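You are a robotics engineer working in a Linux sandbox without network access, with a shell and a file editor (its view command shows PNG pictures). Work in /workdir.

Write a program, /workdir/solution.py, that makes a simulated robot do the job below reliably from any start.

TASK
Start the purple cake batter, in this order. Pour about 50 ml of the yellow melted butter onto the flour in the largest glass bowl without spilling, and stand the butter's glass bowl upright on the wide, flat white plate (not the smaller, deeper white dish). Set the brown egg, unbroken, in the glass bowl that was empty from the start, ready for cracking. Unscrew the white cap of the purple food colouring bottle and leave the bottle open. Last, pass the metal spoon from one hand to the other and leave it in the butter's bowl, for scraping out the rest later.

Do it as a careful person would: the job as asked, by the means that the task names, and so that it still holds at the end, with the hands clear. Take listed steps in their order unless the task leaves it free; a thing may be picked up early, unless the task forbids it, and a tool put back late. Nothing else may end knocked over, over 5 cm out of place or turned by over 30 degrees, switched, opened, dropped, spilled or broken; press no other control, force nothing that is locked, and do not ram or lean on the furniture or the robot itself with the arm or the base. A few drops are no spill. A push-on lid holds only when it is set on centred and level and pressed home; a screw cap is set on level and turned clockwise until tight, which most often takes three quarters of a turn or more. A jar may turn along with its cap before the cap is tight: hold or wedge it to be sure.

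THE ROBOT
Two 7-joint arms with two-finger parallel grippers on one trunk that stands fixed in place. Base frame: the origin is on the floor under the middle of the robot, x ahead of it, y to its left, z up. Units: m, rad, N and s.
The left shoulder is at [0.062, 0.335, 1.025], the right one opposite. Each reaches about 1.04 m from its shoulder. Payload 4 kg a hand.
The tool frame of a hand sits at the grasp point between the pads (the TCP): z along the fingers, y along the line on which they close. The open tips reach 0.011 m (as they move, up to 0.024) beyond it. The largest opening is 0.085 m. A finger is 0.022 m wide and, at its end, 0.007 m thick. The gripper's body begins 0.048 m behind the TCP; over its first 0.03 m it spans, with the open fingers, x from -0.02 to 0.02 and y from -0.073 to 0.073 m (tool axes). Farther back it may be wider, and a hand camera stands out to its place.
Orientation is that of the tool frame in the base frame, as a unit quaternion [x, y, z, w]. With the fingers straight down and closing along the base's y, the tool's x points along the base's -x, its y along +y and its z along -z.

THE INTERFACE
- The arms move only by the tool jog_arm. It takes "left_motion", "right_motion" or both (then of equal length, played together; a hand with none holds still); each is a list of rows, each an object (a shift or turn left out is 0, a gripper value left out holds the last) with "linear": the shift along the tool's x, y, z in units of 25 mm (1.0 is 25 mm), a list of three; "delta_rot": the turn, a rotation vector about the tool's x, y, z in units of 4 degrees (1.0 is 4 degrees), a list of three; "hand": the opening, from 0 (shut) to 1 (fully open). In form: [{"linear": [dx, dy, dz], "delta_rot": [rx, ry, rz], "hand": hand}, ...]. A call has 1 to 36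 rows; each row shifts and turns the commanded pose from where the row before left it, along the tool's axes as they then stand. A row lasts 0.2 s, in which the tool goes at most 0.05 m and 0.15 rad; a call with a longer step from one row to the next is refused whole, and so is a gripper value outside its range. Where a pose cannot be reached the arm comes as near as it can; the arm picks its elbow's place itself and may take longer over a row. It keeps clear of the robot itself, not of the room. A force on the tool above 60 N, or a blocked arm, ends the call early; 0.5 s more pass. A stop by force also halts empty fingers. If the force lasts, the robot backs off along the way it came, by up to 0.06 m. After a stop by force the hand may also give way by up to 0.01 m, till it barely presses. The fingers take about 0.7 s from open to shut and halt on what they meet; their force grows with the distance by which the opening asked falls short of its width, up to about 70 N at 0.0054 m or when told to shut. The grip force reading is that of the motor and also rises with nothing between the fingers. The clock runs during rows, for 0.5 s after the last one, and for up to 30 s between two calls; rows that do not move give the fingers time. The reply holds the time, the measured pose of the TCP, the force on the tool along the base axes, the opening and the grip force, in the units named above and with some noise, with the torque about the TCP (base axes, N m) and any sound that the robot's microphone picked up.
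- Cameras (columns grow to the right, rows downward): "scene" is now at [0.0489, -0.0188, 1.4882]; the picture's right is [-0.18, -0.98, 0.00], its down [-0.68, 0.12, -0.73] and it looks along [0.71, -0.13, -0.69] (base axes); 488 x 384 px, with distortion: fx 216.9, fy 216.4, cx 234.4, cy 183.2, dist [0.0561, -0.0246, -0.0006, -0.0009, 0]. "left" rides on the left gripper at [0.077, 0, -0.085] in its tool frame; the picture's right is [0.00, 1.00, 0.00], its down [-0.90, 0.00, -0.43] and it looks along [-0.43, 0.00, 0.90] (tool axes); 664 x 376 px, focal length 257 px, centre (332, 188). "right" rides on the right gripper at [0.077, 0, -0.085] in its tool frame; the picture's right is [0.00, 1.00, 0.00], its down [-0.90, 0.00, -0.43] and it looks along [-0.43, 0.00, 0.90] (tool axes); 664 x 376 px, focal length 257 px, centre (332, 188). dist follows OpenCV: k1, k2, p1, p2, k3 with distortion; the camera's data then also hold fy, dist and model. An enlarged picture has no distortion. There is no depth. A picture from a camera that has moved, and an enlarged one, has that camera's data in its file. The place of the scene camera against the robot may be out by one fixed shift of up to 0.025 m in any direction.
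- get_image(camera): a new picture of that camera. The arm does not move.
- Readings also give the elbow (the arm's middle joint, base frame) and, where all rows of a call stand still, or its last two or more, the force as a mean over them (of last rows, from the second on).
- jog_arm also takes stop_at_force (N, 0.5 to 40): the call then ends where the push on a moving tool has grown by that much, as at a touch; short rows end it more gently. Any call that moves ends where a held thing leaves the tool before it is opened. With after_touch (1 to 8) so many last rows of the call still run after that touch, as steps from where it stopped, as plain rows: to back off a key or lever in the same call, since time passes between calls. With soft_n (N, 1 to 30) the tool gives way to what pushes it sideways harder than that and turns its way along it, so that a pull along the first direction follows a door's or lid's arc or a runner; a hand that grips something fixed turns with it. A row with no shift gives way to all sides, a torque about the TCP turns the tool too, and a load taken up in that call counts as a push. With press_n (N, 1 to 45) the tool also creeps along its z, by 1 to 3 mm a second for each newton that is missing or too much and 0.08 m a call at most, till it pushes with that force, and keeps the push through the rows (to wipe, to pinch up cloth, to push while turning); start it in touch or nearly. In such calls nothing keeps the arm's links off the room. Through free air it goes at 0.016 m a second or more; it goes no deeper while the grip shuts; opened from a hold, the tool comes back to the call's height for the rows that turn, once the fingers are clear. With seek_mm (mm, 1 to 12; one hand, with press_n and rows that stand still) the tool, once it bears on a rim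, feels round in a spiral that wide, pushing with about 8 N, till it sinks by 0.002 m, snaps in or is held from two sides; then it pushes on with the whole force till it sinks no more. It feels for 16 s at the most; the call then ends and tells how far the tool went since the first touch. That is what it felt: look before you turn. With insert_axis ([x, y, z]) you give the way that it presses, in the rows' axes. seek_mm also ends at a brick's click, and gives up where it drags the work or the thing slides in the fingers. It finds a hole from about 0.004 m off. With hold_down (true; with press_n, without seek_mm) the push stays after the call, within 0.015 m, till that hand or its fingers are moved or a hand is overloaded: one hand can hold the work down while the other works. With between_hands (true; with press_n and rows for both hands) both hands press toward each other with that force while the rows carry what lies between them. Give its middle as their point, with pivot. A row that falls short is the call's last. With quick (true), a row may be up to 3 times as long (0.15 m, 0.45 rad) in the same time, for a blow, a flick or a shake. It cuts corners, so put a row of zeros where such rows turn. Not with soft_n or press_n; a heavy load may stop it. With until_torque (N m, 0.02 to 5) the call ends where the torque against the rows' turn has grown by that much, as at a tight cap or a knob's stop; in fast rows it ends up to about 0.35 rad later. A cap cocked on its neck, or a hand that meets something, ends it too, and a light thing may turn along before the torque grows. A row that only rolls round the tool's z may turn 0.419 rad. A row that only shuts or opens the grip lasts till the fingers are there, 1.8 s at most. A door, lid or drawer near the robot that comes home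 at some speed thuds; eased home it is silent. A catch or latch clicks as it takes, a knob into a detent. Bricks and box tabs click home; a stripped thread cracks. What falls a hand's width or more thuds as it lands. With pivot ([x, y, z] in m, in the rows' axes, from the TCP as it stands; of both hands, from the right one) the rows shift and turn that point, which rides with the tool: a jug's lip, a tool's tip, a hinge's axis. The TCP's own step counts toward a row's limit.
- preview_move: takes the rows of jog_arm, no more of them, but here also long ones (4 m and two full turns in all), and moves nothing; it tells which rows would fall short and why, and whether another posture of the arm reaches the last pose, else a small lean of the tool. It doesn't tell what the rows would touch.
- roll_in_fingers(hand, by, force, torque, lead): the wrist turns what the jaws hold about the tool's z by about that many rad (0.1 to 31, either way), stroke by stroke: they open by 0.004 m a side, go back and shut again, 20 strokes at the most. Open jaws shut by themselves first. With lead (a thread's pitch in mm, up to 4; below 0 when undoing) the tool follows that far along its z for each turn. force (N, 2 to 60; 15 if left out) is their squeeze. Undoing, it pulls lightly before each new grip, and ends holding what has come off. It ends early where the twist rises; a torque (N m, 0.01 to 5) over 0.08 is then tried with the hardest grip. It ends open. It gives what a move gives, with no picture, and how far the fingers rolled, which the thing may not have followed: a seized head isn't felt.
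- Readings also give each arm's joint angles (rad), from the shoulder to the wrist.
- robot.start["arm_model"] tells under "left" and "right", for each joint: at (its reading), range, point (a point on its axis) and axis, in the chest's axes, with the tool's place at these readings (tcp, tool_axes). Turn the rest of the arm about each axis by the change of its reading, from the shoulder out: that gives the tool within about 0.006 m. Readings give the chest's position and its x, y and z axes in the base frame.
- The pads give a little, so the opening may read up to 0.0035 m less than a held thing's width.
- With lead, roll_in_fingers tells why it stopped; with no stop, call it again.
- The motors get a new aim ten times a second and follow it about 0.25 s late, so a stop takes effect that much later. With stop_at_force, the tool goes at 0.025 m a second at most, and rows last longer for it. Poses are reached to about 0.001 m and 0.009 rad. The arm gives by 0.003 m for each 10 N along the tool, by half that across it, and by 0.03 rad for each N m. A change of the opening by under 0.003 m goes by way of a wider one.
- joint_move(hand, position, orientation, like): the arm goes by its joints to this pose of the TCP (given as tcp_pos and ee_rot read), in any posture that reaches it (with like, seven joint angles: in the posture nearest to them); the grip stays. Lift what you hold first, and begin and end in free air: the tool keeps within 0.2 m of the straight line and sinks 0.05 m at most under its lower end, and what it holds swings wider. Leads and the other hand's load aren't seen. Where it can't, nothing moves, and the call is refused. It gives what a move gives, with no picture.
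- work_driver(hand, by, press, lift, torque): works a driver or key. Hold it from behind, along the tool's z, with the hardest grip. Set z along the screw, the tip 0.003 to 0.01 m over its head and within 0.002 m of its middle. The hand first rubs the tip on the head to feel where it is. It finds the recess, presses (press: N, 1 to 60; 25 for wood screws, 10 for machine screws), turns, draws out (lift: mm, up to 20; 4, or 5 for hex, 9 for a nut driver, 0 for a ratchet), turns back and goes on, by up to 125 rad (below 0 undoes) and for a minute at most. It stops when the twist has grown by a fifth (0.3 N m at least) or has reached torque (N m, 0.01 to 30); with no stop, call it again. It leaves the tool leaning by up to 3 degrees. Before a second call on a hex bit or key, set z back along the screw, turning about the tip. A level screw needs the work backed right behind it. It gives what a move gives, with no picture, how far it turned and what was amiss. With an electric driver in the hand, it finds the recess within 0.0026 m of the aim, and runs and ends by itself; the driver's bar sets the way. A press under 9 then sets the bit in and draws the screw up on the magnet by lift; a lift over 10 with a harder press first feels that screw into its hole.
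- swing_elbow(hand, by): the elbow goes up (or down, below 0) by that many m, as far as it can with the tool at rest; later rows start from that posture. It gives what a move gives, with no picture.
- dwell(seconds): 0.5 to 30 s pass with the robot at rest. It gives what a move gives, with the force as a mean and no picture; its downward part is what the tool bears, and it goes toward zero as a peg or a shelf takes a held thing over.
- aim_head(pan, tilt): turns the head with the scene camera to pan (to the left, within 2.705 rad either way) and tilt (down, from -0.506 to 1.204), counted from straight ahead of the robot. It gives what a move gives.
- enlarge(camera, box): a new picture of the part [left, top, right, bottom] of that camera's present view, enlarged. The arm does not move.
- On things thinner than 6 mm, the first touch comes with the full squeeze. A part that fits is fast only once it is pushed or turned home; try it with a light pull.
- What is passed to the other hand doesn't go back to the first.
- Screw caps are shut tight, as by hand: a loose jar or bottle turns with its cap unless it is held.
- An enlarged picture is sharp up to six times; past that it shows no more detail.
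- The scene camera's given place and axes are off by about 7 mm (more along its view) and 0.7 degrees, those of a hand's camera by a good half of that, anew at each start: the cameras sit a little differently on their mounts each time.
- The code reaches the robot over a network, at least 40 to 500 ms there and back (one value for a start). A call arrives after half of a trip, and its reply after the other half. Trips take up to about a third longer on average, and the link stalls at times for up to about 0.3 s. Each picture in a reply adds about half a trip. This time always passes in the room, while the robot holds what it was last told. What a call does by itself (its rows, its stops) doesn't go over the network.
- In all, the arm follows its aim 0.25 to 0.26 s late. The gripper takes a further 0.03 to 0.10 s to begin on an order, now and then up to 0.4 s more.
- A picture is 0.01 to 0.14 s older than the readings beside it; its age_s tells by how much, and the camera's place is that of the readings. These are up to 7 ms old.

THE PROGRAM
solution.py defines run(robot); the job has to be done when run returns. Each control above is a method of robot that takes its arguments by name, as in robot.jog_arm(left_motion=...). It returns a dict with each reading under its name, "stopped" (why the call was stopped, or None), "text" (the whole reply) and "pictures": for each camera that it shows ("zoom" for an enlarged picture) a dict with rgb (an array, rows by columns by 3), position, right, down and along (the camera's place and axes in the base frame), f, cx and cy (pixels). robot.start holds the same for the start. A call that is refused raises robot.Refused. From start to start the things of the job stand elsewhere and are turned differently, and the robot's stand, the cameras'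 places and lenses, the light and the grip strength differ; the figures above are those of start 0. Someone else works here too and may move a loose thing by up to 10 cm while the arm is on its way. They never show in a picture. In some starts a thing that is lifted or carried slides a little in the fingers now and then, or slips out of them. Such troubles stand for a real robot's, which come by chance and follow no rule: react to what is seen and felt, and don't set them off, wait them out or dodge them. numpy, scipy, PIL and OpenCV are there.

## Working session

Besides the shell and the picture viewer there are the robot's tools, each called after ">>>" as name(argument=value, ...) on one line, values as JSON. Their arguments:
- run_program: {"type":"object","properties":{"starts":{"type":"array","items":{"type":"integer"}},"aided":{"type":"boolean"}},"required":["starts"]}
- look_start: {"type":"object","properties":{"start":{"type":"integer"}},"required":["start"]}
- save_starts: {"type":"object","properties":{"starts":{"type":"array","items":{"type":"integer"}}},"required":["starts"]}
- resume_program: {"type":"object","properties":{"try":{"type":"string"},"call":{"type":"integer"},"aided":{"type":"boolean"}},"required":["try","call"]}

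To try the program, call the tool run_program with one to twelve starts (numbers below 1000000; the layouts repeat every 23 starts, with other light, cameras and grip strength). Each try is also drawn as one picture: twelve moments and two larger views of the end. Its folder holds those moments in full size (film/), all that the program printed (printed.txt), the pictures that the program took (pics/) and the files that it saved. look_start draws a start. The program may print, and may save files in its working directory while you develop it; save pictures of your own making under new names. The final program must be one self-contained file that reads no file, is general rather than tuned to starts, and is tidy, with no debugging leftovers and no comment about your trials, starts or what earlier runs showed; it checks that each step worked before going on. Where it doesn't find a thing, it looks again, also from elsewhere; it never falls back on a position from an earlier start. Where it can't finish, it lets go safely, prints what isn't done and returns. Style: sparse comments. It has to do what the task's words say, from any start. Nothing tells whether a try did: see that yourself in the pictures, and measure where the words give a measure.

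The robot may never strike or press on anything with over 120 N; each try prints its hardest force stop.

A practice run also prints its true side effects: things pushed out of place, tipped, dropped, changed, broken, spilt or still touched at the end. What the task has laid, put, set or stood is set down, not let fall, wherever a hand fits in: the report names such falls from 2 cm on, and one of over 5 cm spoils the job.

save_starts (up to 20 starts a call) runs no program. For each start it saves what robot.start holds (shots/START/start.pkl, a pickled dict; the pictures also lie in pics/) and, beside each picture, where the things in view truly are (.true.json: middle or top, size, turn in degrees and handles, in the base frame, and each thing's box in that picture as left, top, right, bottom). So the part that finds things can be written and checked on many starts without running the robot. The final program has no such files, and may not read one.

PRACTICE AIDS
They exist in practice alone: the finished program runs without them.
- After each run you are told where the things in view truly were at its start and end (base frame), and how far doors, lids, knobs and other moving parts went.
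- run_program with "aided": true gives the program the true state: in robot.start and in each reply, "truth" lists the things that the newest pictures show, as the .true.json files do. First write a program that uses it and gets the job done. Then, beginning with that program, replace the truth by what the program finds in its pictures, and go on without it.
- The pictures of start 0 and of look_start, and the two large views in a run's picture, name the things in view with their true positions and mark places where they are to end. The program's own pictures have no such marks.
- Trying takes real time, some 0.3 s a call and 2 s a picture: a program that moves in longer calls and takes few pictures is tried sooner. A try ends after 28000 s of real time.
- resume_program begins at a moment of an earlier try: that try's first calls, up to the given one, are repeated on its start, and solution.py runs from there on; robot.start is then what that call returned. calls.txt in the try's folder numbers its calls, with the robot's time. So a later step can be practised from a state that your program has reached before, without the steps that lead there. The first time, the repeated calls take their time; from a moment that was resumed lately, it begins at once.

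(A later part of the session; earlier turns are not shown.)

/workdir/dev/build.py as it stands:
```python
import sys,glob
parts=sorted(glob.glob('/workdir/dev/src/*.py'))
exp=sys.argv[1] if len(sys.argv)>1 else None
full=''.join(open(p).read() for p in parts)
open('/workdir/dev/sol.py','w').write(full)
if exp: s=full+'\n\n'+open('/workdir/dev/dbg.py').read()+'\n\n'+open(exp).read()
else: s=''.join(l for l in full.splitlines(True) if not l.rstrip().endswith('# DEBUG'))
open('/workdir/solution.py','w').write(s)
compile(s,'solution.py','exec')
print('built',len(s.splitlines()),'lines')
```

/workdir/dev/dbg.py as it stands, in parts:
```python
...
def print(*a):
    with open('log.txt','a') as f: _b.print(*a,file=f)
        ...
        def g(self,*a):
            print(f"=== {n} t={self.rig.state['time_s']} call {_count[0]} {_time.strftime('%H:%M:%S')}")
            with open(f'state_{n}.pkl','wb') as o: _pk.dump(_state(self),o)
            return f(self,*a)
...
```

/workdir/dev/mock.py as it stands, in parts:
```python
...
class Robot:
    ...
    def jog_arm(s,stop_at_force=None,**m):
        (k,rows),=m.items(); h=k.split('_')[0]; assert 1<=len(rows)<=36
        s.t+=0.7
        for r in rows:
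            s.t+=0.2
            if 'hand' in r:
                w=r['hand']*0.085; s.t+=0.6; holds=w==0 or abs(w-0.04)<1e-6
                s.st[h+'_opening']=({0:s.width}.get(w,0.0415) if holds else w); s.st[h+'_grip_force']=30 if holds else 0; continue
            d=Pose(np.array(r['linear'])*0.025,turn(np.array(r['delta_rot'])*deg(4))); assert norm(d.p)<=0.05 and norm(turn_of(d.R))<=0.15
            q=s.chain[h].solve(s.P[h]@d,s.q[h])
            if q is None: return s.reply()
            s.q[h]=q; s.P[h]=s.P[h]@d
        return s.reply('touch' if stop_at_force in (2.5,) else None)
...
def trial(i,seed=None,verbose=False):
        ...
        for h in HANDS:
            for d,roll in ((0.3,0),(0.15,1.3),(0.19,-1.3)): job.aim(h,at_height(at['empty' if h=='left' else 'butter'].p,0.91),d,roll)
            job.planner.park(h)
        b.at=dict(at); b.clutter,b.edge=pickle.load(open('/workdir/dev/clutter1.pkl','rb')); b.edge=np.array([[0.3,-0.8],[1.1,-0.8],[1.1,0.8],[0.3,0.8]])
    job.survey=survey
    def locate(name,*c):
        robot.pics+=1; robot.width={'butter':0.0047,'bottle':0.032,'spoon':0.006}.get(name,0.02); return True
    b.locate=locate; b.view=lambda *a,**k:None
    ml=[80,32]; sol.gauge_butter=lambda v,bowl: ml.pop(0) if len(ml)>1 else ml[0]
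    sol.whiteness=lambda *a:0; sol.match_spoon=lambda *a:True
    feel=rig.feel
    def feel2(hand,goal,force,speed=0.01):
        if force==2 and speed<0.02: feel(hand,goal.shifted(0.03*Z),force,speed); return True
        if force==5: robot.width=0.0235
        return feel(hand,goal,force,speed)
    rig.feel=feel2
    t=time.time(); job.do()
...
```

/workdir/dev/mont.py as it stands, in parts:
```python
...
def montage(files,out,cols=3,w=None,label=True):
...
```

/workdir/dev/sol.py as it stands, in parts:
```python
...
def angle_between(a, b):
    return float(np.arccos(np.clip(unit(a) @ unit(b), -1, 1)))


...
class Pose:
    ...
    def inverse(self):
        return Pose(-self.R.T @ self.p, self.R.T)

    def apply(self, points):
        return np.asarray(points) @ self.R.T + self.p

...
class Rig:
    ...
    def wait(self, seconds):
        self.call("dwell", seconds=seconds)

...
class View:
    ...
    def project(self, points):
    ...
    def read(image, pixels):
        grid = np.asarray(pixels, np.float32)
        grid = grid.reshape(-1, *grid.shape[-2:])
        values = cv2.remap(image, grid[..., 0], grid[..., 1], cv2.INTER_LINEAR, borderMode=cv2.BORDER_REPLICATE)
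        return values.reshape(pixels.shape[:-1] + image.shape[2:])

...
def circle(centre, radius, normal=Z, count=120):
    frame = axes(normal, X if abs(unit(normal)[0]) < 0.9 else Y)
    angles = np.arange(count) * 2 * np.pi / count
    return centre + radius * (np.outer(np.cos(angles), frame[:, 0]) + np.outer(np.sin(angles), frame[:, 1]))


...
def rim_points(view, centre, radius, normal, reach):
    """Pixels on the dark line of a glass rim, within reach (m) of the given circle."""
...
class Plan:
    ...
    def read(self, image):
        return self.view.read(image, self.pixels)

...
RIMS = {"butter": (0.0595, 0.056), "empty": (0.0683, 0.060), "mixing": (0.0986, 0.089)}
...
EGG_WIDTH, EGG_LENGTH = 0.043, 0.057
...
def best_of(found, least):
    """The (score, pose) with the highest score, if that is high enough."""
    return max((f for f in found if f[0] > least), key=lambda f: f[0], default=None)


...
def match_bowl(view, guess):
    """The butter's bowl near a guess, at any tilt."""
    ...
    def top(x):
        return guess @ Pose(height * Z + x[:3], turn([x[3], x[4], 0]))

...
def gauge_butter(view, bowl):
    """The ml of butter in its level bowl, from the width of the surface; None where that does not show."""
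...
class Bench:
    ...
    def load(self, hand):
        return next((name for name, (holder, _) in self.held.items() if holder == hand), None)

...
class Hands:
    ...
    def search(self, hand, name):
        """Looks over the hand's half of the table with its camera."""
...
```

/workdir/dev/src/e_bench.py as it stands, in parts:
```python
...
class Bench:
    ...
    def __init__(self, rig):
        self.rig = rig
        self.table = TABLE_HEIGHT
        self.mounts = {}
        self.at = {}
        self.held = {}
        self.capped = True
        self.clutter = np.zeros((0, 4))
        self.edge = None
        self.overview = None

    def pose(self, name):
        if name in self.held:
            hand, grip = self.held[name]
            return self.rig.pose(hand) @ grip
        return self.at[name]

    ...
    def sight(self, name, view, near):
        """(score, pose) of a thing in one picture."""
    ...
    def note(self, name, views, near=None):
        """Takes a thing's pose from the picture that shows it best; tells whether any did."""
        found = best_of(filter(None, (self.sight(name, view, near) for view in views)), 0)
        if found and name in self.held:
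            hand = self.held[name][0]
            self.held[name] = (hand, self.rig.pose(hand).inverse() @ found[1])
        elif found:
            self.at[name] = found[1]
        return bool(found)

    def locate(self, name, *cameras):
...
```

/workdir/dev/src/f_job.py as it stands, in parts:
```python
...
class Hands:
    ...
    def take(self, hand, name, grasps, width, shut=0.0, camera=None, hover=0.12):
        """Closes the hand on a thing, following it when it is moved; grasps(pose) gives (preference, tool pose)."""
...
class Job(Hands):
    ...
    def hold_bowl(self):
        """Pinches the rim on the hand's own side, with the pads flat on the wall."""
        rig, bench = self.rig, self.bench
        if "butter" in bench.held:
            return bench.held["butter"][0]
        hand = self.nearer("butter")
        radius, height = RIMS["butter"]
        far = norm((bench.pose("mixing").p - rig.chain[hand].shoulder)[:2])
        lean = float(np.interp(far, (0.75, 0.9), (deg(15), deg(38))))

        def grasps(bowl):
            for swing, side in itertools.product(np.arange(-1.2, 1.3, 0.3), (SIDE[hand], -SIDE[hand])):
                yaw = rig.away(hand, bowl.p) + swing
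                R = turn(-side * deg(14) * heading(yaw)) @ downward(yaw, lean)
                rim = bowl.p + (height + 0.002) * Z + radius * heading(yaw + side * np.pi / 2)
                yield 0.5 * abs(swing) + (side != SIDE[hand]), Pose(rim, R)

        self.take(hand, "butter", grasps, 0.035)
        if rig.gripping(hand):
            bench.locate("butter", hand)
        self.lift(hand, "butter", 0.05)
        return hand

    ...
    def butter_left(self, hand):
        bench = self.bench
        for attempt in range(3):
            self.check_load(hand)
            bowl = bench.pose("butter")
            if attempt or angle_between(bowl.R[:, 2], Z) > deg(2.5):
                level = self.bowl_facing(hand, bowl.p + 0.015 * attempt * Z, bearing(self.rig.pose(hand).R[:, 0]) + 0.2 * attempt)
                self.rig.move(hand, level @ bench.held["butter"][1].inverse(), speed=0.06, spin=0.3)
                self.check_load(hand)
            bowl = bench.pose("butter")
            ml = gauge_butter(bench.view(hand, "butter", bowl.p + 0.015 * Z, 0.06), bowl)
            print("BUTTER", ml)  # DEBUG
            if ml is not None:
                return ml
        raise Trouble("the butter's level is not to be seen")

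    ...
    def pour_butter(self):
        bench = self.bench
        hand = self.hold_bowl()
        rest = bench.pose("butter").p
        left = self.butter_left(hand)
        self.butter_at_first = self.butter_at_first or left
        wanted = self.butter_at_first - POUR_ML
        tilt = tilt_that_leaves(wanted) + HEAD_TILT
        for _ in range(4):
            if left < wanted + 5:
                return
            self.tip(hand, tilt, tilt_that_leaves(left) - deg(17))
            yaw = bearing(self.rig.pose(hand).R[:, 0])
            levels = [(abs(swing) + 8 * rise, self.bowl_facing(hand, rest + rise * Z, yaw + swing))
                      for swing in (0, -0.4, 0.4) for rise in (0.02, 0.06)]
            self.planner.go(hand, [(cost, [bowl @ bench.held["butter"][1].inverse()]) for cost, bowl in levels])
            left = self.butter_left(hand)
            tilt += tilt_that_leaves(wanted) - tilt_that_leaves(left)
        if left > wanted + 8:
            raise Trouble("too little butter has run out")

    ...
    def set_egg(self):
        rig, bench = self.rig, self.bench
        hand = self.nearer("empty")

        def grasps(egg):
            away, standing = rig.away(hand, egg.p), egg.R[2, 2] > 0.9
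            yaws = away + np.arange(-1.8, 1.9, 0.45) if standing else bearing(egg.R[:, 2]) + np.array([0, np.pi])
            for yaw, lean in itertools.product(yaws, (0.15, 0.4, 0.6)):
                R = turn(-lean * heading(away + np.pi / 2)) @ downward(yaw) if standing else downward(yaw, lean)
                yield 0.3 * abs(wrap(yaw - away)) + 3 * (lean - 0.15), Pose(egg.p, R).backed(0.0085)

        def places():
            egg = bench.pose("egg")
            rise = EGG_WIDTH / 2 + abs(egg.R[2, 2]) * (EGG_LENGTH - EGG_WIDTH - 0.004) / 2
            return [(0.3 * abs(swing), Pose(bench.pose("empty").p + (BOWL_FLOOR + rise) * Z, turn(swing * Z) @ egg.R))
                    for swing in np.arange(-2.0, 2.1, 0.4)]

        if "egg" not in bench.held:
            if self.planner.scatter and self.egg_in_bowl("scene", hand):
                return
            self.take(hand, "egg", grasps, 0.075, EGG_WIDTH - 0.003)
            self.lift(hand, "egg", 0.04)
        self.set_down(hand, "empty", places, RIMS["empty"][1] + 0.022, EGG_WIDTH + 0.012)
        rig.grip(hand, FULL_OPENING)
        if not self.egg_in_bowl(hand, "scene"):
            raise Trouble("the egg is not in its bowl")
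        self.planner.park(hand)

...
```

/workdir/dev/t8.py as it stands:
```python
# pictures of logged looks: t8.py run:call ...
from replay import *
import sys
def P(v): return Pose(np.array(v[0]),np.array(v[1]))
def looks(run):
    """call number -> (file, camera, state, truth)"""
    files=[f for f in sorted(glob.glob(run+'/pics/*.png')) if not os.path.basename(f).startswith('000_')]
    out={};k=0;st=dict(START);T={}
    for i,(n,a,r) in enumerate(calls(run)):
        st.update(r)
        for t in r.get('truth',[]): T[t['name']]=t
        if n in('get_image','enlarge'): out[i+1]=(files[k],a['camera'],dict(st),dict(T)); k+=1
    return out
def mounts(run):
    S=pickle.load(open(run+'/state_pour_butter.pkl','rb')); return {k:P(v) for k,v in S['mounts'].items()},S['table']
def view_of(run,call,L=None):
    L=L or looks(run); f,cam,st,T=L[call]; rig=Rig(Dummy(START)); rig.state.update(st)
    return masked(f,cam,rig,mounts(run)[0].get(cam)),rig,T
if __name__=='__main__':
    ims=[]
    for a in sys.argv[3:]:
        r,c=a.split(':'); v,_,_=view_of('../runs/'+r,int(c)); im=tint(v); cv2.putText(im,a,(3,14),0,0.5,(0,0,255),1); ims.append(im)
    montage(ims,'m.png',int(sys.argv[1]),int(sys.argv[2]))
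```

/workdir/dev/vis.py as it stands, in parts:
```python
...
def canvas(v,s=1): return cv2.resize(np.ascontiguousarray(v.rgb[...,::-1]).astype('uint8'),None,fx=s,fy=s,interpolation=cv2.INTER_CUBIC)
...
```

```bash
cd /workdir/dev; python3 - <<'EOF'
def sub(f,a,b):
    s=open('src/'+f).read(); assert s.count(a)==1,(f,a,s.count(a)); open('src/'+f,'w').write(s.replace(a,b))
sub('f_job.py','0.075, EGG_WIDTH - 0.003)','0.075, EGG_WIDTH - 0.004)')
sub('e_bench.py','''        found = best_of(filter(None, (self.sight(name, view, near) for view in views)), 0)
        if found and name in self.held:
            hand = self.held[name][0]
            self.held[name] = (hand, self.rig.pose(hand).inverse() @ found[1])
        elif found:
            self.at[name] = found[1]
        return bool(found)
''','''        sights = [(self.sight(name, view, near), view) for view in views]
        found = best_of([(*sight, view) for sight, view in sights if sight], 0)
        if not found:
            return False
        _, pose, self.shown_by[name] = found
        if name in self.held:
            hand = self.held[name][0]
            self.held[name] = (hand, self.rig.pose(hand).inverse() @ pose)
        else:
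            self.at[name] = pose
        return True
''')
sub('e_bench.py','''        self.held = {}
''','''        self.held = {}
        self.shown_by = {}
''')
sub('f_job.py','''        self.take(hand, "butter", grasps, 0.035)
''','''        self.take(hand, "butter", grasps, 0.035)
        self.butter_at_first = self.butter_at_first or gauge_butter(bench.shown_by["butter"], bench.pose("butter"))
        print("FIRST", self.butter_at_first)  # DEBUG
''')
sub('f_job.py','''            bowl = bench.pose("butter")
            ml = gauge_butter''','''            self.rig.wait(1)
            bowl = bench.pose("butter")
            ml = gauge_butter''')
sub('f_job.py','if left < wanted + 5:','if left < wanted + 6:')
EOF
sed -i 's/abs(w-0.04)<1e-6/abs(w-0.039)<1e-6/; s/ml=\[80,32\]/ml=[80,80,32]; b.shown_by["butter"]=None/' mock.py
: > e0.py; python3 build.py e0.py; python3 mock.py 0 5 | cut -c1-200; python3 - <<'EOF'
print([n%23 for n in (460,691,922,1153,2304,4605,6906,9207,23008,46009,115010,230011)])
EOF
```

```text
built 1799 lines
0 None sim 245 cpu 10 swings 2 looks 42 r0.11 r0.63 r0.3 r0.0 r0.05 l0.0 l0.06 l0.5 r0.56 l-1.44 l4.32 l0.5 r0.4 l0.0 l0.69 r0.0 l0.0 r0.19 r0.5 []
5 None sim 271 cpu 20 swings 5 looks 42 r0.0 r0.49 r0.29 r0.27 r0.05 l0.0 l0.06 l0.5 l0.87 r-1.04 r6.4 r2.23 l0.05 l0.0 l1.04 r2.5S l2.5S r0.56 r2.5S []
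[0, 1, 2, 3, 4, 5, 6, 7, 8, 9, 10, 11]
```

>>> run_program(starts=[460,691,922,1153,2304,4605,6906,9207,23008,46009,115010,230011])

```text
start 460: the program ran to its end; ended at 339 s after 169 calls; force stops 0; side effects: none; picture: runs/012_start460/film.png
truly, at the start (base frame, m): glass butter bowl middle [0.72, -0.375, 0.878], turned -65.0 degrees; large glass mixing bowl middle [0.823, -0.092, 0.895], turned 104.0 degrees; side plate middle [0.488, -0.359, 0.86], turned -71.0 degrees; egg middle [0.562, 0.322, 0.878], turned -130.0 degrees; spare glass bowl middle [0.664, 0.166, 0.88], turned 97.0 degrees; food colouring bottle middle [0.543, 0.071, 0.898], turned -150.0 degrees; spoon middle [0.42, -0.106, 0.859], turned 4.0 degrees; bottle cap middle [0.543, 0.071, 0.941], turned -150.0 degrees
truly, at the end (base frame, m): glass butter bowl middle [0.491, -0.359, 0.885], turned -59.0 degrees; large glass mixing bowl middle [0.823, -0.092, 0.895], turned 104.0 degrees; side plate middle [0.488, -0.359, 0.86], turned -71.0 degrees; egg middle [0.632, 0.164, 0.878], turned -96.0 degrees; spare glass bowl middle [0.664, 0.166, 0.88], turned 97.0 degrees; food colouring bottle middle [0.54, 0.072, 0.898], turned -153.0 degrees; spoon middle [0.466, -0.402, 0.907], turned 61.0 degrees
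truly, parts that move: kitchen scale tare button slides from 0 (shut) to 2 (open) mm: -0 at the start, -0 to -0 on the way, -0 at the end; fast button slides from 0 (shut) to 3 (open) mm: -0 at the start, -0 to -0 on the way, -0 at the end; slow button slides from 0 (shut) to 3 (open) mm: -0 at the start, -0 to -0 on the way, -0 at the end; kitchen timer dial turns from 0 (shut) to 355 (open) degrees: 0 at the start, 0 to 0 on the way, 0 at the end

start 691: the program ran to its end; ended at 435 s after 187 calls; force stops 0; side effects: none; picture: runs/012_start691/film.png
truly, at the start (base frame, m): glass butter bowl middle [0.733, -0.361, 0.878], turned 156.0 degrees; large glass mixing bowl middle [0.8, 0.001, 0.895], turned -90.0 degrees; side plate middle [0.499, -0.426, 0.86], turned -15.0 degrees; egg middle [0.551, 0.297, 0.878], turned -4.0 degrees; spare glass bowl middle [0.745, 0.395, 0.88], turned -94.0 degrees; food colouring bottle middle [0.649, 0.06, 0.898], turned -39.0 degrees; spoon middle [0.419, -0.093, 0.859], turned -3.0 degrees; bottle cap middle [0.649, 0.06, 0.941], turned -39.0 degrees
truly, at the end (base frame, m): glass butter bowl middle [0.5, -0.429, 0.885], turned 163.0 degrees; large glass mixing bowl middle [0.8, 0.001, 0.895], turned -90.0 degrees; side plate middle [0.499, -0.426, 0.86], turned -15.0 degrees; egg middle [0.714, 0.395, 0.878], turned -19.0 degrees; spare glass bowl middle [0.745, 0.395, 0.88], turned -94.0 degrees; food colouring bottle middle [0.633, 0.066, 0.898], turned -37.0 degrees; spoon middle [0.474, -0.472, 0.907], turned 62.0 degrees
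truly, parts that move: kitchen scale tare button slides from 0 (shut) to 2 (open) mm: -0 at the start, -0 to -0 on the way, -0 at the end; fast button slides from 0 (shut) to 3 (open) mm: -0 at the start, -0 to -0 on the way, -0 at the end; slow button slides from 0 (shut) to 3 (open) mm: -0 at the start, -0 to -0 on the way, -0 at the end; kitchen timer dial turns from 0 (shut) to 355 (open) degrees: 0 at the start, 0 to 0 on the way, 0 at the end

start 922: the program ran to its end; ended at 423 s after 167 calls; force stops 0; side effects: none; picture: runs/012_start922/film.png
truly, at the start (base frame, m): glass butter bowl middle [0.771, -0.227, 0.878], turned -49.0 degrees; large glass mixing bowl middle [0.83, -0.027, 0.895], turned -1.0 degrees; side plate middle [0.497, -0.279, 0.86], turned 5.0 degrees; egg middle [0.452, 0.02, 0.878], turned -113.0 degrees; spare glass bowl middle [0.665, 0.305, 0.88], turned 38.0 degrees; food colouring bottle middle [0.62, -0.079, 0.898], turned 10.0 degrees; spoon middle [0.475, 0.197, 0.859], turned -132.0 degrees; bottle cap middle [0.62, -0.079, 0.941], turned 10.0 degrees
truly, at the end (base frame, m): glass butter bowl middle [0.498, -0.279, 0.885], turned -49.0 degrees; large glass mixing bowl middle [0.83, -0.027, 0.895], turned -1.0 degrees; side plate middle [0.497, -0.279, 0.86], turned 5.0 degrees; egg middle [0.648, 0.331, 0.878], turned -133.0 degrees; spare glass bowl middle [0.665, 0.305, 0.88], turned 38.0 degrees; food colouring bottle middle [0.619, -0.08, 0.898], turned 10.0 degrees; spoon middle [0.466, -0.32, 0.908], turned 61.0 degrees
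truly, parts that move: kitchen scale tare button slides from 0 (shut) to 2 (open) mm: -0 at the start, -0 to -0 on the way, -0 at the end; kitchen timer dial turns from 0 (shut) to 355 (open) degrees: 0 at the start, 0 to 0 on the way, 0 at the end

start 1153: the program ran to its end; ended at 346 s after 159 calls; force stops 0; side effects: none; picture: runs/012_start1153/film.png
truly, at the start (base frame, m): glass butter bowl middle [0.74, -0.199, 0.878], turned 48.0 degrees; large glass mixing bowl middle [0.8, 0.001, 0.895], turned -90.0 degrees; side plate middle [0.468, -0.31, 0.86], turned -10.0 degrees; egg middle [0.532, 0.022, 0.878], turned 106.0 degrees; spare glass bowl middle [0.668, 0.344, 0.88], turned 57.0 degrees; food colouring bottle middle [0.566, 0.116, 0.898], turned -168.0 degrees; spoon middle [0.434, -0.051, 0.859], turned -77.0 degrees; bottle cap middle [0.566, 0.116, 0.941], turned -168.0 degrees
truly, at the end (base frame, m): glass butter bowl middle [0.47, -0.312, 0.885], turned 46.0 degrees; large glass mixing bowl middle [0.8, 0.001, 0.895], turned -90.0 degrees; side plate middle [0.468, -0.31, 0.86], turned -10.0 degrees; egg middle [0.693, 0.326, 0.877], turned 76.0 degrees; spare glass bowl middle [0.668, 0.343, 0.88], turned 57.0 degrees; food colouring bottle middle [0.566, 0.116, 0.898], turned -166.0 degrees; spoon middle [0.444, -0.354, 0.907], turned 62.0 degrees
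truly, parts that move: kitchen scale tare button slides from 0 (shut) to 2 (open) mm: -0 at the start, -0 to -0 on the way, -0 at the end; kitchen timer dial turns from 0 (shut) to 355 (open) degrees: 0 at the start, 0 to 0 on the way, 0 at the end; fast button slides from 0 (shut) to 3 (open) mm: -0 at the start, -0 to -0 on the way, -0 at the end

start 2304: the program ran to its end; ended at 375 s after 169 calls; force stops 0; side effects: none; picture: runs/012_start2304/film.png
truly, at the start (base frame, m): glass butter bowl middle [0.688, -0.314, 0.878], turned 53.0 degrees; large glass mixing bowl middle [0.72, -0.079, 0.895], turned 84.0 degrees; side plate middle [0.44, -0.371, 0.86], turned -169.0 degrees; egg middle [0.328, 0.066, 0.878], turned 102.0 degrees; spare glass bowl middle [0.608, 0.333, 0.88], turned 4.0 degrees; food colouring bottle middle [0.574, -0.13, 0.898], turned -41.0 degrees; spoon middle [0.479, -0.022, 0.859], turned 112.0 degrees; bottle cap middle [0.574, -0.13, 0.941], turned -41.0 degrees
truly, at the end (base frame, m): glass butter bowl middle [0.444, -0.372, 0.885], turned 93.0 degrees; large glass mixing bowl middle [0.72, -0.079, 0.895], turned 84.0 degrees; side plate middle [0.44, -0.371, 0.86], turned -169.0 degrees; egg middle [0.632, 0.313, 0.877], turned 84.0 degrees; spare glass bowl middle [0.608, 0.333, 0.88], turned 4.0 degrees; food colouring bottle middle [0.575, -0.131, 0.898], turned -37.0 degrees; spoon middle [0.419, -0.415, 0.907], turned 61.0 degrees
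truly, parts that move: kitchen scale tare button slides from 0 (shut) to 2 (open) mm: -0 at the start, -0 to -0 on the way, -0 at the end; kitchen timer dial turns from 0 (shut) to 355 (open) degrees: 0 at the start, 0 to 0 on the way, 0 at the end; fast button slides from 0 (shut) to 3 (open) mm: -0 at the start, -0 to -0 on the way, -0 at the end; slow button slides from 0 (shut) to 3 (open) mm: -0 at the start, -0 to -0 on the way, -0 at the end

start 4605: the program ran to its end; ended at 347 s after 165 calls; force stops 0; side effects: none; picture: runs/012_start4605/film.png
truly, at the start (base frame, m): glass butter bowl middle [0.79, -0.253, 0.878], turned 100.0 degrees; large glass mixing bowl middle [0.794, 0.022, 0.895], turned -9.0 degrees; side plate middle [0.461, -0.428, 0.86], turned 44.0 degrees; egg middle [0.426, 0.432, 0.878], turned -131.0 degrees; spare glass bowl middle [0.613, 0.425, 0.88], turned 145.0 degrees; food colouring bottle middle [0.663, -0.237, 0.898], turned -70.0 degrees; spoon middle [0.57, -0.027, 0.859], turned -124.0 degrees
truly, at the end (base frame, m): glass butter bowl middle [0.464, -0.427, 0.885], turned 104.0 degrees; large glass mixing bowl middle [0.794, 0.022, 0.895], turned -9.0 degrees; side plate middle [0.461, -0.428, 0.86], turned 44.0 degrees; egg middle [0.616, 0.455, 0.877], turned -164.0 degrees; spare glass bowl middle [0.613, 0.425, 0.88], turned 145.0 degrees; food colouring bottle middle [0.665, -0.238, 0.898], turned -73.0 degrees; spoon middle [0.426, -0.46, 0.907], turned 46.0 degrees
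truly, parts that move: kitchen scale tare button slides from 0 (shut) to 2 (open) mm: -0 at the start, -0 to -0 on the way, -0 at the end; kitchen timer dial turns from 0 (shut) to 355 (open) degrees: 0 at the start, 0 to 0 on the way, 0 at the end; fast button slides from 0 (shut) to 3 (open) mm: -0 at the start, -0 to -0 on the way, -0 at the end; slow button slides from 0 (shut) to 3 (open) mm: -0 at the start, -0 to -0 on the way, -0 at the end

start 6906: the program ran to its end; ended at 389 s after 169 calls; force stops 0; side effects: none; picture: runs/012_start6906/film.png
truly, at the start (base frame, m): glass butter bowl middle [0.668, -0.196, 0.878], turned 179.0 degrees; large glass mixing bowl middle [0.713, -0.002, 0.895], turned -97.0 degrees; side plate middle [0.432, -0.416, 0.86], turned 25.0 degrees; egg middle [0.507, 0.127, 0.878], turned 137.0 degrees; spare glass bowl middle [0.571, 0.384, 0.88], turned -171.0 degrees; food colouring bottle middle [0.476, -0.007, 0.898], turned 129.0 degrees; spoon middle [0.402, 0.008, 0.859], turned 98.0 degrees; bottle cap middle [0.476, -0.007, 0.941], turned 129.0 degrees
truly, at the end (base frame, m): glass butter bowl middle [0.436, -0.416, 0.885], turned -165.0 degrees; large glass mixing bowl middle [0.713, -0.002, 0.895], turned -97.0 degrees; side plate middle [0.432, -0.416, 0.86], turned 25.0 degrees; egg middle [0.596, 0.365, 0.878], turned 129.0 degrees; spare glass bowl middle [0.572, 0.384, 0.88], turned -171.0 degrees; food colouring bottle middle [0.477, -0.007, 0.898], turned 131.0 degrees; spoon middle [0.399, -0.45, 0.907], turned 47.0 degrees
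truly, parts that move: kitchen scale tare button slides from 0 (shut) to 2 (open) mm: -0 at the start, -0 to -0 on the way, -0 at the end; kitchen timer dial turns from 0 (shut) to 355 (open) degrees: 0 at the start, 0 to 0 on the way, 0 at the end

start 9207: the program ran to its end; ended at 350 s after 164 calls; force stops 0; side effects: none; picture: runs/012_start9207/film.png
truly, at the start (base frame, m): glass butter bowl middle [0.799, -0.241, 0.878], turned -169.0 degrees; large glass mixing bowl middle [0.833, -0.024, 0.895], turned 4.0 degrees; side plate middle [0.551, -0.433, 0.86], turned -1.0 degrees; egg middle [0.504, 0.195, 0.878], turned -80.0 degrees; spare glass bowl middle [0.677, 0.365, 0.88], turned -97.0 degrees; food colouring bottle middle [0.642, 0.073, 0.898], turned 105.0 degrees; spoon middle [0.523, -0.016, 0.859], turned -45.0 degrees; bottle cap middle [0.642, 0.073, 0.941], turned 105.0 degrees
truly, at the end (base frame, m): glass butter bowl middle [0.552, -0.435, 0.885], turned -172.0 degrees; large glass mixing bowl middle [0.833, -0.024, 0.895], turned 4.0 degrees; side plate middle [0.551, -0.433, 0.86], turned -1.0 degrees; egg middle [0.683, 0.335, 0.877], turned -107.0 degrees; spare glass bowl middle [0.677, 0.364, 0.88], turned -97.0 degrees; food colouring bottle middle [0.638, 0.076, 0.898], turned 106.0 degrees; spoon middle [0.518, -0.471, 0.907], turned 50.0 degrees
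truly, parts that move: kitchen scale tare button slides from 0 (shut) to 2 (open) mm: -0 at the start, -0 to -0 on the way, -0 at the end; kitchen timer dial turns from 0 (shut) to 355 (open) degrees: 0 at the start, 0 to 0 on the way, 0 at the end; slow button slides from 0 (shut) to 3 (open) mm: -0 at the start, -0 to -0 on the way, -0 at the end; fast button slides from 0 (shut) to 3 (open) mm: -0 at the start, -0 to -0 on the way, -0 at the end

start 23008: the program ran to its end; ended at 353 s after 163 calls; force stops 0; side effects: none; picture: runs/012_start23008/film.png
truly, at the start (base frame, m): glass butter bowl middle [0.684, -0.199, 0.878], turned 108.0 degrees; large glass mixing bowl middle [0.744, 0.021, 0.895], turned 78.0 degrees; side plate middle [0.416, -0.362, 0.86], turned 155.0 degrees; egg middle [0.405, 0.467, 0.878], turned 16.0 degrees; spare glass bowl middle [0.604, 0.32, 0.88], turned -68.0 degrees; food colouring bottle middle [0.39, -0.03, 0.898], turned 23.0 degrees; spoon middle [0.408, 0.133, 0.859], turned 87.0 degrees; bottle cap middle [0.39, -0.03, 0.941], turned 23.0 degrees
truly, at the end (base frame, m): glass butter bowl middle [0.419, -0.365, 0.885], turned 125.0 degrees; large glass mixing bowl middle [0.744, 0.021, 0.895], turned 78.0 degrees; side plate middle [0.416, -0.362, 0.86], turned 155.0 degrees; egg middle [0.581, 0.298, 0.878], turned -6.0 degrees; spare glass bowl middle [0.604, 0.32, 0.88], turned -68.0 degrees; food colouring bottle middle [0.39, -0.03, 0.898], turned 22.0 degrees; spoon middle [0.393, -0.408, 0.907], turned 63.0 degrees
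truly, parts that move: kitchen scale tare button slides from 0 (shut) to 2 (open) mm: -0 at the start, -0 to -0 on the way, -0 at the end; kitchen timer dial turns from 0 (shut) to 355 (open) degrees: 0 at the start, 0 to 0 on the way, 0 at the end

start 46009: the program ran to its end; ended at 372 s after 168 calls; force stops 0; side effects: none; picture: runs/012_start46009/film.png
truly, at the start (base frame, m): glass butter bowl middle [0.716, -0.361, 0.878], turned 179.0 degrees; large glass mixing bowl middle [0.807, -0.094, 0.895], turned 1.0 degrees; side plate middle [0.437, -0.265, 0.86], turned 93.0 degrees; egg middle [0.574, -0.021, 0.878], turned -68.0 degrees; spare glass bowl middle [0.679, 0.194, 0.88], turned -16.0 degrees; food colouring bottle middle [0.648, 0.029, 0.898], turned -162.0 degrees; spoon middle [0.426, -0.053, 0.859], turned -152.0 degrees; bottle cap middle [0.648, 0.029, 0.941], turned -162.0 degrees
truly, at the end (base frame, m): glass butter bowl middle [0.439, -0.27, 0.885], turned -164.0 degrees; large glass mixing bowl middle [0.807, -0.094, 0.895], turned 1.0 degrees; side plate middle [0.437, -0.265, 0.86], turned 93.0 degrees; egg middle [0.685, 0.164, 0.877], turned -75.0 degrees; spare glass bowl middle [0.679, 0.193, 0.88], turned -16.0 degrees; food colouring bottle middle [0.648, 0.029, 0.898], turned -158.0 degrees; spoon middle [0.414, -0.314, 0.907], turned 64.0 degrees
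truly, parts that move: kitchen scale tare button slides from 0 (shut) to 2 (open) mm: -0 at the start, -0 to -0 on the way, -0 at the end; fast button slides from 0 (shut) to 3 (open) mm: -0 at the start, -0 to -0 on the way, -0 at the end; slow button slides from 0 (shut) to 3 (open) mm: -0 at the start, -0 to -0 on the way, -0 at the end; kitchen timer dial turns from 0 (shut) to 355 (open) degrees: 0 at the start, 0 to 0 on the way, 0 at the end

start 115010: the program ran to its end; ended at 322 s after 161 calls; force stops 0; side effects: none; picture: runs/012_start115010/film.png
truly, at the start (base frame, m): glass butter bowl middle [0.774, -0.332, 0.878], turned 90.0 degrees; large glass mixing bowl middle [0.809, -0.143, 0.895], turned 91.0 degrees; side plate middle [0.453, -0.474, 0.86], turned 14.0 degrees; egg middle [0.473, 0.269, 0.878], turned -67.0 degrees; spare glass bowl middle [0.681, 0.363, 0.88], turned -29.0 degrees; food colouring bottle middle [0.656, -0.212, 0.898], turned -144.0 degrees; spoon middle [0.546, 0.013, 0.859], turned 150.0 degrees; bottle cap middle [0.656, -0.212, 0.941], turned -144.0 degrees
truly, at the end (base frame, m): glass butter bowl middle [0.455, -0.474, 0.885], turned 79.0 degrees; large glass mixing bowl middle [0.809, -0.143, 0.895], turned 91.0 degrees; side plate middle [0.453, -0.474, 0.86], turned 14.0 degrees; egg middle [0.656, 0.378, 0.877], turned -109.0 degrees; spare glass bowl middle [0.681, 0.363, 0.88], turned -29.0 degrees; food colouring bottle middle [0.655, -0.216, 0.898], turned -146.0 degrees; spoon middle [0.42, -0.509, 0.907], turned 49.0 degrees
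truly, parts that move: kitchen scale tare button slides from 0 (shut) to 2 (open) mm: -0 at the start, -0 to -0 on the way, -0 at the end; fast button slides from 0 (shut) to 3 (open) mm: -0 at the start, -0 to -0 on the way, -0 at the end; slow button slides from 0 (shut) to 3 (open) mm: -0 at the start, -0 to -0 on the way, -0 at the end; kitchen timer dial turns from 0 (shut) to 355 (open) degrees: 0 at the start, 0 to 0 on the way, 0 at the end

start 230011: the program ran to its end; ended at 404 s after 165 calls; force stops 0; side effects: none; picture: runs/012_start230011/film.png
truly, at the start (base frame, m): glass butter bowl middle [0.708, -0.327, 0.878], turned -1.0 degrees; large glass mixing bowl middle [0.827, -0.104, 0.895], turned 13.0 degrees; side plate middle [0.517, -0.344, 0.86], turned 88.0 degrees; egg middle [0.401, 0.113, 0.878], turned -27.0 degrees; spare glass bowl middle [0.632, 0.375, 0.88], turned 24.0 degrees; food colouring bottle middle [0.642, -0.132, 0.898], turned -32.0 degrees; spoon middle [0.561, -0.002, 0.859], turned -92.0 degrees; bottle cap middle [0.642, -0.132, 0.941], turned -32.0 degrees
truly, at the end (base frame, m): glass butter bowl middle [0.519, -0.345, 0.885], turned 1.0 degrees; large glass mixing bowl middle [0.827, -0.104, 0.895], turned 13.0 degrees; side plate middle [0.517, -0.344, 0.86], turned 88.0 degrees; egg middle [0.6, 0.376, 0.878], turned -57.0 degrees; spare glass bowl middle [0.632, 0.375, 0.88], turned 24.0 degrees; food colouring bottle middle [0.643, -0.134, 0.898], turned -34.0 degrees; spoon middle [0.491, -0.386, 0.907], turned 60.0 degrees
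truly, parts that move: kitchen scale tare button slides from 0 (shut) to 2 (open) mm: -0 at the start, -0 to -0 on the way, -0 at the end; fast button slides from 0 (shut) to 3 (open) mm: -0 at the start, -0 to -0 on the way, -0 at the end; slow button slides from 0 (shut) to 3 (open) mm: -0 at the start, -0 to -0 on the way, -0 at the end; kitchen timer dial turns from 0 (shut) to 355 (open) degrees: 0 at the start, 0 to 0 on the way, 0 at the end
```

```bash
cd /workdir; cat > dev/sumup.sh <<'EOF'
for d in "$@"; do echo "${d#runs/}: $(grep -E '^(FIRST|BUTTER)' $d/log.txt | awk '{printf "%.0f ",$2}') | $(grep -E '^TOUCH' $d/log.txt | awk '{printf "%.1f ",$3*1000}') | egg $(grep -E 'grip\].* left .*open=0.04[0-3].* gf=[0-9.]+' $d/log.txt | sed -E 's/.*gf=([0-9.]+).*/\1/' | awk '$1>1{printf "%s ",$1}')| $(grep -E '^(Trying|Not done|All done|The |   text)' $d/log.txt | cut -c1-110| tr '\n' ';') | unseen: $(grep -E 'note .* False' $d/log.txt | awk '{printf "%s/%s ",$4,$5}') | big: $(grep -E '^TAKE' $d/log.txt | awk '$5>0.006{printf "%s@%s:%s ",$2,$3,$5}') $(grep -E '^PUT' $d/log.txt | awk '$3>0.01{printf "put %s:%.3f ",$2,$3}')"; done
EOF
bash dev/sumup.sh runs/012_*
```

```text
012_start115010: 80 81 34  | 0.4 0.4 0.1 -3.3  | egg 20.9 | All done.; | unseen: empty/scene  | big:  
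012_start1153: 79 79 33  | -0.3 0.5 -0.8 -3.9  | egg 14.8 | All done.; | unseen:  | big:  
012_start230011: 79 79 31  | -2.5 0.6 -0.6 -4.0  | egg 25.3 | All done.; | unseen: spoon/left butter/scene  | big:  
012_start23008: 79 72 31  | 0.2 0.4 -0.8 -4.1  | egg 21.1 | All done.; | unseen:  | big:  
012_start2304: 78 73 29  | 0.3 0.5 -0.3 -1.1  | egg 5.3 | All done.; | unseen: empty/scene  | big:  
012_start460: 80 80 33  | 0.2 0.1 0.1 -2.6  | egg 11.5 | All done.; | unseen: spoon/scene spoon/left  | big:  
012_start46009: 79 81 31  | -6.2 0.8 -0.6 -1.0  | egg 20.4 | All done.; | unseen:  | big:  put butter:0.012 
012_start4605: 81 80 33  | 3.3 0.5 0.2 -4.2  | egg 20.0 | All done.; | unseen:  | big:  
012_start6906: 78 75 30  | 1.2 0.4 -1.3 -3.6  | egg 16.8 | All done.; | unseen:  | big:  
012_start691: 80 81 30  | -0.5 0.5 -0.5 -3.1  | egg 26.4 | Trying to pass the spoon: the spoon is not to be seen;All done.; | unseen: empty/scene spoon/scene spoon/scene  | big: spoon@0:0.0782  
012_start9207: 79 82 29  | -1.7 0.6 -0.9 -6.0  | egg 31.5 | All done.; | unseen: butter/right butter/scene  | big:  
012_start922: 79 78 32  | 0.2 5.0 -1.0 -5.4  | egg 11.4 | All done.; | unseen: butter/scene  | big:  
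```

```bash
cd /workdir; sed -n '/=== pass_spoon/,/=== leave_spoon/p' runs/012_start691/log.txt | sed -E 's/q=\[[^]]*\] //; s/ T=\[[^]]*\]//' | cut -c1-150 | head -48; echo; sed -n '/=== stand_bowl/,/=== set_egg/p' runs/012_start46009/log.txt | sed -E 's/q=\[[^]]*\] //; s/ T=\[[^]]*\]//' | cut -c1-130;  echo; sed -n '/=== set_egg/,/=== open_b/p' runs/012_start922/log.txt | sed -E 's/q=\[[^]]*\] //; s/ T=\[[^]]*\]//' | cut -c1-130 | tail -14
```

```text
=== pass_spoon t=314.9 call 126 00:39:06
[127 grip] t=317.6 left p=[0.3013, 0.5489, 1.2004] F=[-0.3, -0.5, -0.2] open=0.0348 gf=0.0 stop=None
  t=317.6 pic128 note spoon scene True at [ 0.421  -0.0926  0.8592] yaw -3 tilt 0.0
PLAN left 6 6 0.0 1
  t=323.5 pic130 note spoon left True at [ 0.4202 -0.0929  0.8592] yaw -2 tilt 0.0
TAKE spoon 0.12 True 0.0008 0.008
  t=326.3 pic132 note spoon left True at [ 0.4208 -0.0927  0.8592] yaw -2 tilt 0.0
TAKE spoon 0.06 True 0.0005 0.003
[133 jog] t=330.4 left p=[0.4297, -0.0934, 0.8776] F=[0.5, 0.2, 0.4] open=0.0348 gf=0.0 stop=None
  t=330.4 pic134 note spoon left True at [ 0.4596 -0.1603  0.8592] yaw -4 tilt 0.0
TAKE spoon 0 True 0.0782 0.032
  t=333.4 pic136 note spoon left True at [ 0.4607 -0.1597  0.8592] yaw -4 tilt 0.0
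PLAN left 6 6 0.0 1
  t=335.9 pic138 note spoon left True at [ 0.4602 -0.1597  0.8592] yaw -3 tilt 0.0
TAKE spoon 0.12 True 0.0005 0.019
  t=338.6 pic140 note spoon left True at [ 0.4599 -0.1596  0.8592] yaw -3 tilt 0.0
TAKE spoon 0.06 True 0.0002 0.002
[141 jog] t=342.8 left p=[0.4693, -0.1605, 0.878] F=[0.7, 0.1, 0.2] open=0.0348 gf=0.1 stop=None
  t=342.8 pic142 note spoon left True at [ 0.4601 -0.1596  0.8592] yaw -3 tilt 0.0
TAKE spoon 0 True 0.0001 0.0
[143 grip] t=345.4 left p=[0.4694, -0.1605, 0.8781] F=[-0.6, -0.6, 0.3] open=0.0067 gf=67.7 stop=None
[145 grip] t=348.3 right p=[0.2982, -0.5496, 1.2006] F=[-0.7, 0.2, -1.3] open=0.0448 gf=0.0 stop=stopped in row 1 (left hand): the held thing left the
PLAN left 24 4 0.69 3
[147 grip] t=354.3 right p=[0.2982, -0.5496, 1.2006] F=[-0.2, 0.1, 0.5] open=0.0448 gf=0.0 stop=None
  t=354.3 pic148 note spoon scene False
  t=354.3 pic149 note spoon scene False
Trying to pass the spoon: the spoon is not to be seen
=== recover t=354.3 call 149 00:40:03
[150 grip] t=357.3 left p=[0.4406, 0.0204, 0.951] F=[0.3, -0.1, -0.1] open=0.0249 gf=0.0 stop=None
[152 grip] t=360.9 right p=[0.2982, -0.5496, 1.2006] F=[0.4, 0.3, -0.4] open=0.0696 gf=0.0 stop=None
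=== pass_spoon t=360.9 call 152 00:40:09
[153 grip] t=362.2 left p=[0.4405, 0.05, 1.0154] F=[-0.3, 0.8, 0.0] open=0.035 gf=0.0 stop=None
  t=362.2 pic154 note spoon scene True at [ 0.453  -0.1566  0.8592] yaw -3 tilt 0.0
PLAN left 6 6 0.41 1
  t=367.0 pic156 note spoon left True at [ 0.4525 -0.1566  0.8592] yaw -2 tilt 0.0
TAKE spoon 0.12 True 0.0005 0.013
  t=369.7 pic158 note spoon left True at [ 0.4524 -0.1568  0.8592] yaw -2 tilt 0.0
TAKE spoon 0.06 True 0.0003 0.0
[159 jog] t=373.8 left p=[0.4629, -0.1572, 0.877] F=[0.7, -0.1, -0.7] open=0.035 gf=0.0 stop=None
  t=373.8 pic160 note spoon left True at [ 0.4523 -0.1567  0.8592] yaw -2 tilt 0.0
TAKE spoon 0 True 0.0002 0.001
[161 grip] t=376.3 left p=[0.4629, -0.1574, 0.8775] F=[0.2, 1.2, 0.0] open=0.0069 gf=67.2 stop=None
[163 grip] t=379.6 right p=[0.2982, -0.5496, 1.2006] F=[-0.2, 0.0, -0.5] open=0.0448 gf=0.0 stop=None
PLAN left 24 4 1.24 3
[165 grip] t=385.6 right p=[0.2982, -0.5496, 1.2006] F=[-0.4, -1.5, -0.6] open=0.0448 gf=0.0 stop=None
  t=385.6 pic166 note spoon scene True at [0.5201 0.0059 0.9363] yaw 90 tilt 23.3
PLAN right 2 2 0.38 1
  t=391.2 pic168 note spoon scene True at [0.5201 0.0035 0.9383] yaw 90 tilt 23.1

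=== stand_bowl t=145.3 call 53 00:34:56
  t=145.3 pic54 note plate scene True at [ 0.4374 -0.2659  0.8602] yaw 0 tilt 0.0
PLAN right 11 5 0.0 1
  t=150.8 pic56 note butter right True at [ 0.4363 -0.2612  0.9234] yaw 25 tilt 4.3
  t=150.8 pic57 note plate right True at [ 0.4379 -0.264   0.8602] yaw 0 tilt 0.0
PUT butter 0.011923258987807165 0.07934106975374701
[59 jog] t=155.5 right p=[0.4561, -0.3204, 0.9379] F=[-0.5, -0.8, -1.1] open=0.0052 gf=69.4 stop=None
[60 jog] t=158.7 right p=[0.4565, -0.3215, 0.9206] F=[-0.2, 0.1, -1.9] open=0.0052 gf=69.6 stop=stopped in row 12 (right hand): th
TOUCH True -0.0062176524924988374 stopped in row 12 (right hand): the force on the tool changed by as much as was asked; the comma
[61 grip] t=160.0 right p=[0.4566, -0.3216, 0.9207] F=[1.0, 0.1, 0.2] open=0.0348 gf=0.0 stop=None
  t=162.0 pic63 note butter right True at [ 0.439  -0.2696  0.8857] yaw 0 tilt 0.0
PLAN right 1 1 0.05 3
=== set_egg t=166.5 call 64 00:35:41

[76 grip] t=202.3 left p=[0.4522, 0.0196, 0.8841] F=[0.3, 0.1, 0.8] open=0.0416 gf=11.4 stop=None
  t=205.0 pic78 note empty scene True at [0.6644 0.3042 0.8808] yaw 0 tilt 0.0
PLAN left 11 4 0.06 3
  t=210.4 pic80 note empty left True at [0.6647 0.3038 0.8808] yaw 0 tilt 0.0
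PUT egg 0.0015378378903870905 4.0078602002357203e-16
[81 jog] t=215.4 left p=[0.6651, 0.3059, 0.9006] F=[-0.2, 1.0, -0.6] open=0.0416 gf=11.3 stop=None
[82 jog] t=217.5 left p=[0.6648, 0.3056, 0.8931] F=[-0.6, -1.1, -0.4] open=0.0416 gf=12.0 stop=stopped in row 6 (left hand): the f
TOUCH True 0.005001270629512944 stopped in row 6 (left hand): the force on the tool changed by as much as was asked; the commanded
[83 grip] t=218.9 left p=[0.6649, 0.3056, 0.8931] F=[-0.9, -0.1, 0.1] open=0.0552 gf=0.1 stop=None
[85 grip] t=222.6 left p=[0.6563, 0.3133, 0.9714] F=[-0.5, -0.5, -0.1] open=0.0854 gf=0.2 stop=None
  t=222.6 pic86 note empty left True at [0.6642 0.304  0.8808] yaw 0 tilt 0.0
  t=222.6 pic87 note egg left True at [0.6468 0.3294 0.8723] yaw 0 tilt 90.0
PLAN left 1 1 0.5 1
=== open_bottle t=228.6 call 88 00:35:15
```

```bash
cd /workdir/dev; cat > t13.py <<'EOF'
from t8 import *
import re
ims=[]
for run in sys.argv[1:]:
    run='../runs/'+run; L=looks(run); S=pickle.load(open(run+'/state_stand_bowl.pkl','rb')); grip=P(S['held']['butter'][1]); step=''
    for l in open(run+'/log.txt'):
        if l.startswith('==='): step=l.split()[1]
        m=re.search(r'pic(\d+) note butter right True',l)
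        if m and step=='stand_bowl':
            v,rig,T=view_of(run,int(m.group(1)),L); g=rig.pose('right')@grip; r=match_bowl(v,g)
            R,H=RIMS['butter']; top=lambda p:p.apply(H*Z)
            print(run[8:],r[0],'rim shift',np.round(1000*(top(r[1])-top(g)),1),'tilt %.1f'%np.degrees(angle_between(g.R[:,2],r[1].R[:,2])))
            s=2; im=canvas(v,s)
            for p in rim_points(v,top(g),R,g.R[:,2],0.005): cv2.circle(im,tuple(((p+0.5)*s-0.5).round().astype(int).tolist()),2,(0,0,255),-1)
            for pose,c in ((g,(0,255,0)),(r[1],(255,0,0))):
                for p in v.project(circle(top(pose),R,pose.R[:,2],240)): cv2.circle(im,tuple(((p+0.5)*s-0.5).round().astype(int).tolist()),1,c,-1)
            ims.append(im[:,100:900]); break
montage(ims[:2],'m.png',2,800)
EOF
python3 t13.py 012_start46009 010_start6 $(cd ../runs; ls -d 010_* 012_*)
```

```text
012_start46009 63 rim shift [-0.5  3.9 -7.6] tilt 4.4
010_start6 57 rim shift [ 0.6 -2.6  5.2] tilt 2.3
010_start1 65 rim shift [ 0.3 -0.2  0.5] tilt 0.5
010_start10 72 rim shift [-0.6 -1.4  3. ] tilt 1.8
010_start11 73 rim shift [ 0.1  1.4 -1.2] tilt 0.5
010_start2 73 rim shift [-0.2 -0.5  1.4] tilt 0.7
010_start23 75 rim shift [ 0.3  0.4 -0.1] tilt 0.3
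010_start26 68 rim shift [ 0.5 -0.2  0.3] tilt 2.6
010_start4 62 rim shift [-0.3  0.4 -1.7] tilt 1.5
010_start5 65 rim shift [-0.6 -2.6  4.4] tilt 2.9
010_start6 57 rim shift [ 0.6 -2.6  5.2] tilt 2.3
010_start7 72 rim shift [-0.1 -0.  -0.4] tilt 0.5
010_start8 58 rim shift [0.2 1.  0.6] tilt 2.5
010_start9 57 rim shift [-0.2  0.7  0.3] tilt 2.3
012_start115010 73 rim shift [-0.8 -1.1  2.3] tilt 2.0
012_start1153 69 rim shift [-0.2  0.5  0.6] tilt 0.7
012_start230011 74 rim shift [-0.1  0.3 -2.1] tilt 0.4
012_start23008 63 rim shift [-0.1  1.3  0. ] tilt 2.6
012_start2304 62 rim shift [0.5 0.6 1.2] tilt 1.9
012_start460 73 rim shift [-0.3 -0.6  0.8] tilt 0.6
012_start46009 63 rim shift [-0.5  3.9 -7.6] tilt 4.4
012_start4605 66 rim shift [-0.3 -1.6  3.4] tilt 2.3
012_start6906 63 rim shift [ 0.4 -0.2  1.3] tilt 1.0
012_start691 69 rim shift [ 0.3  0.2 -0.3] tilt 0.2
012_start9207 77 rim shift [-0.2  0.4  0.2] tilt 0.1
012_start922 72 rim shift [0.2 0.1 1. ] tilt 0.8
```

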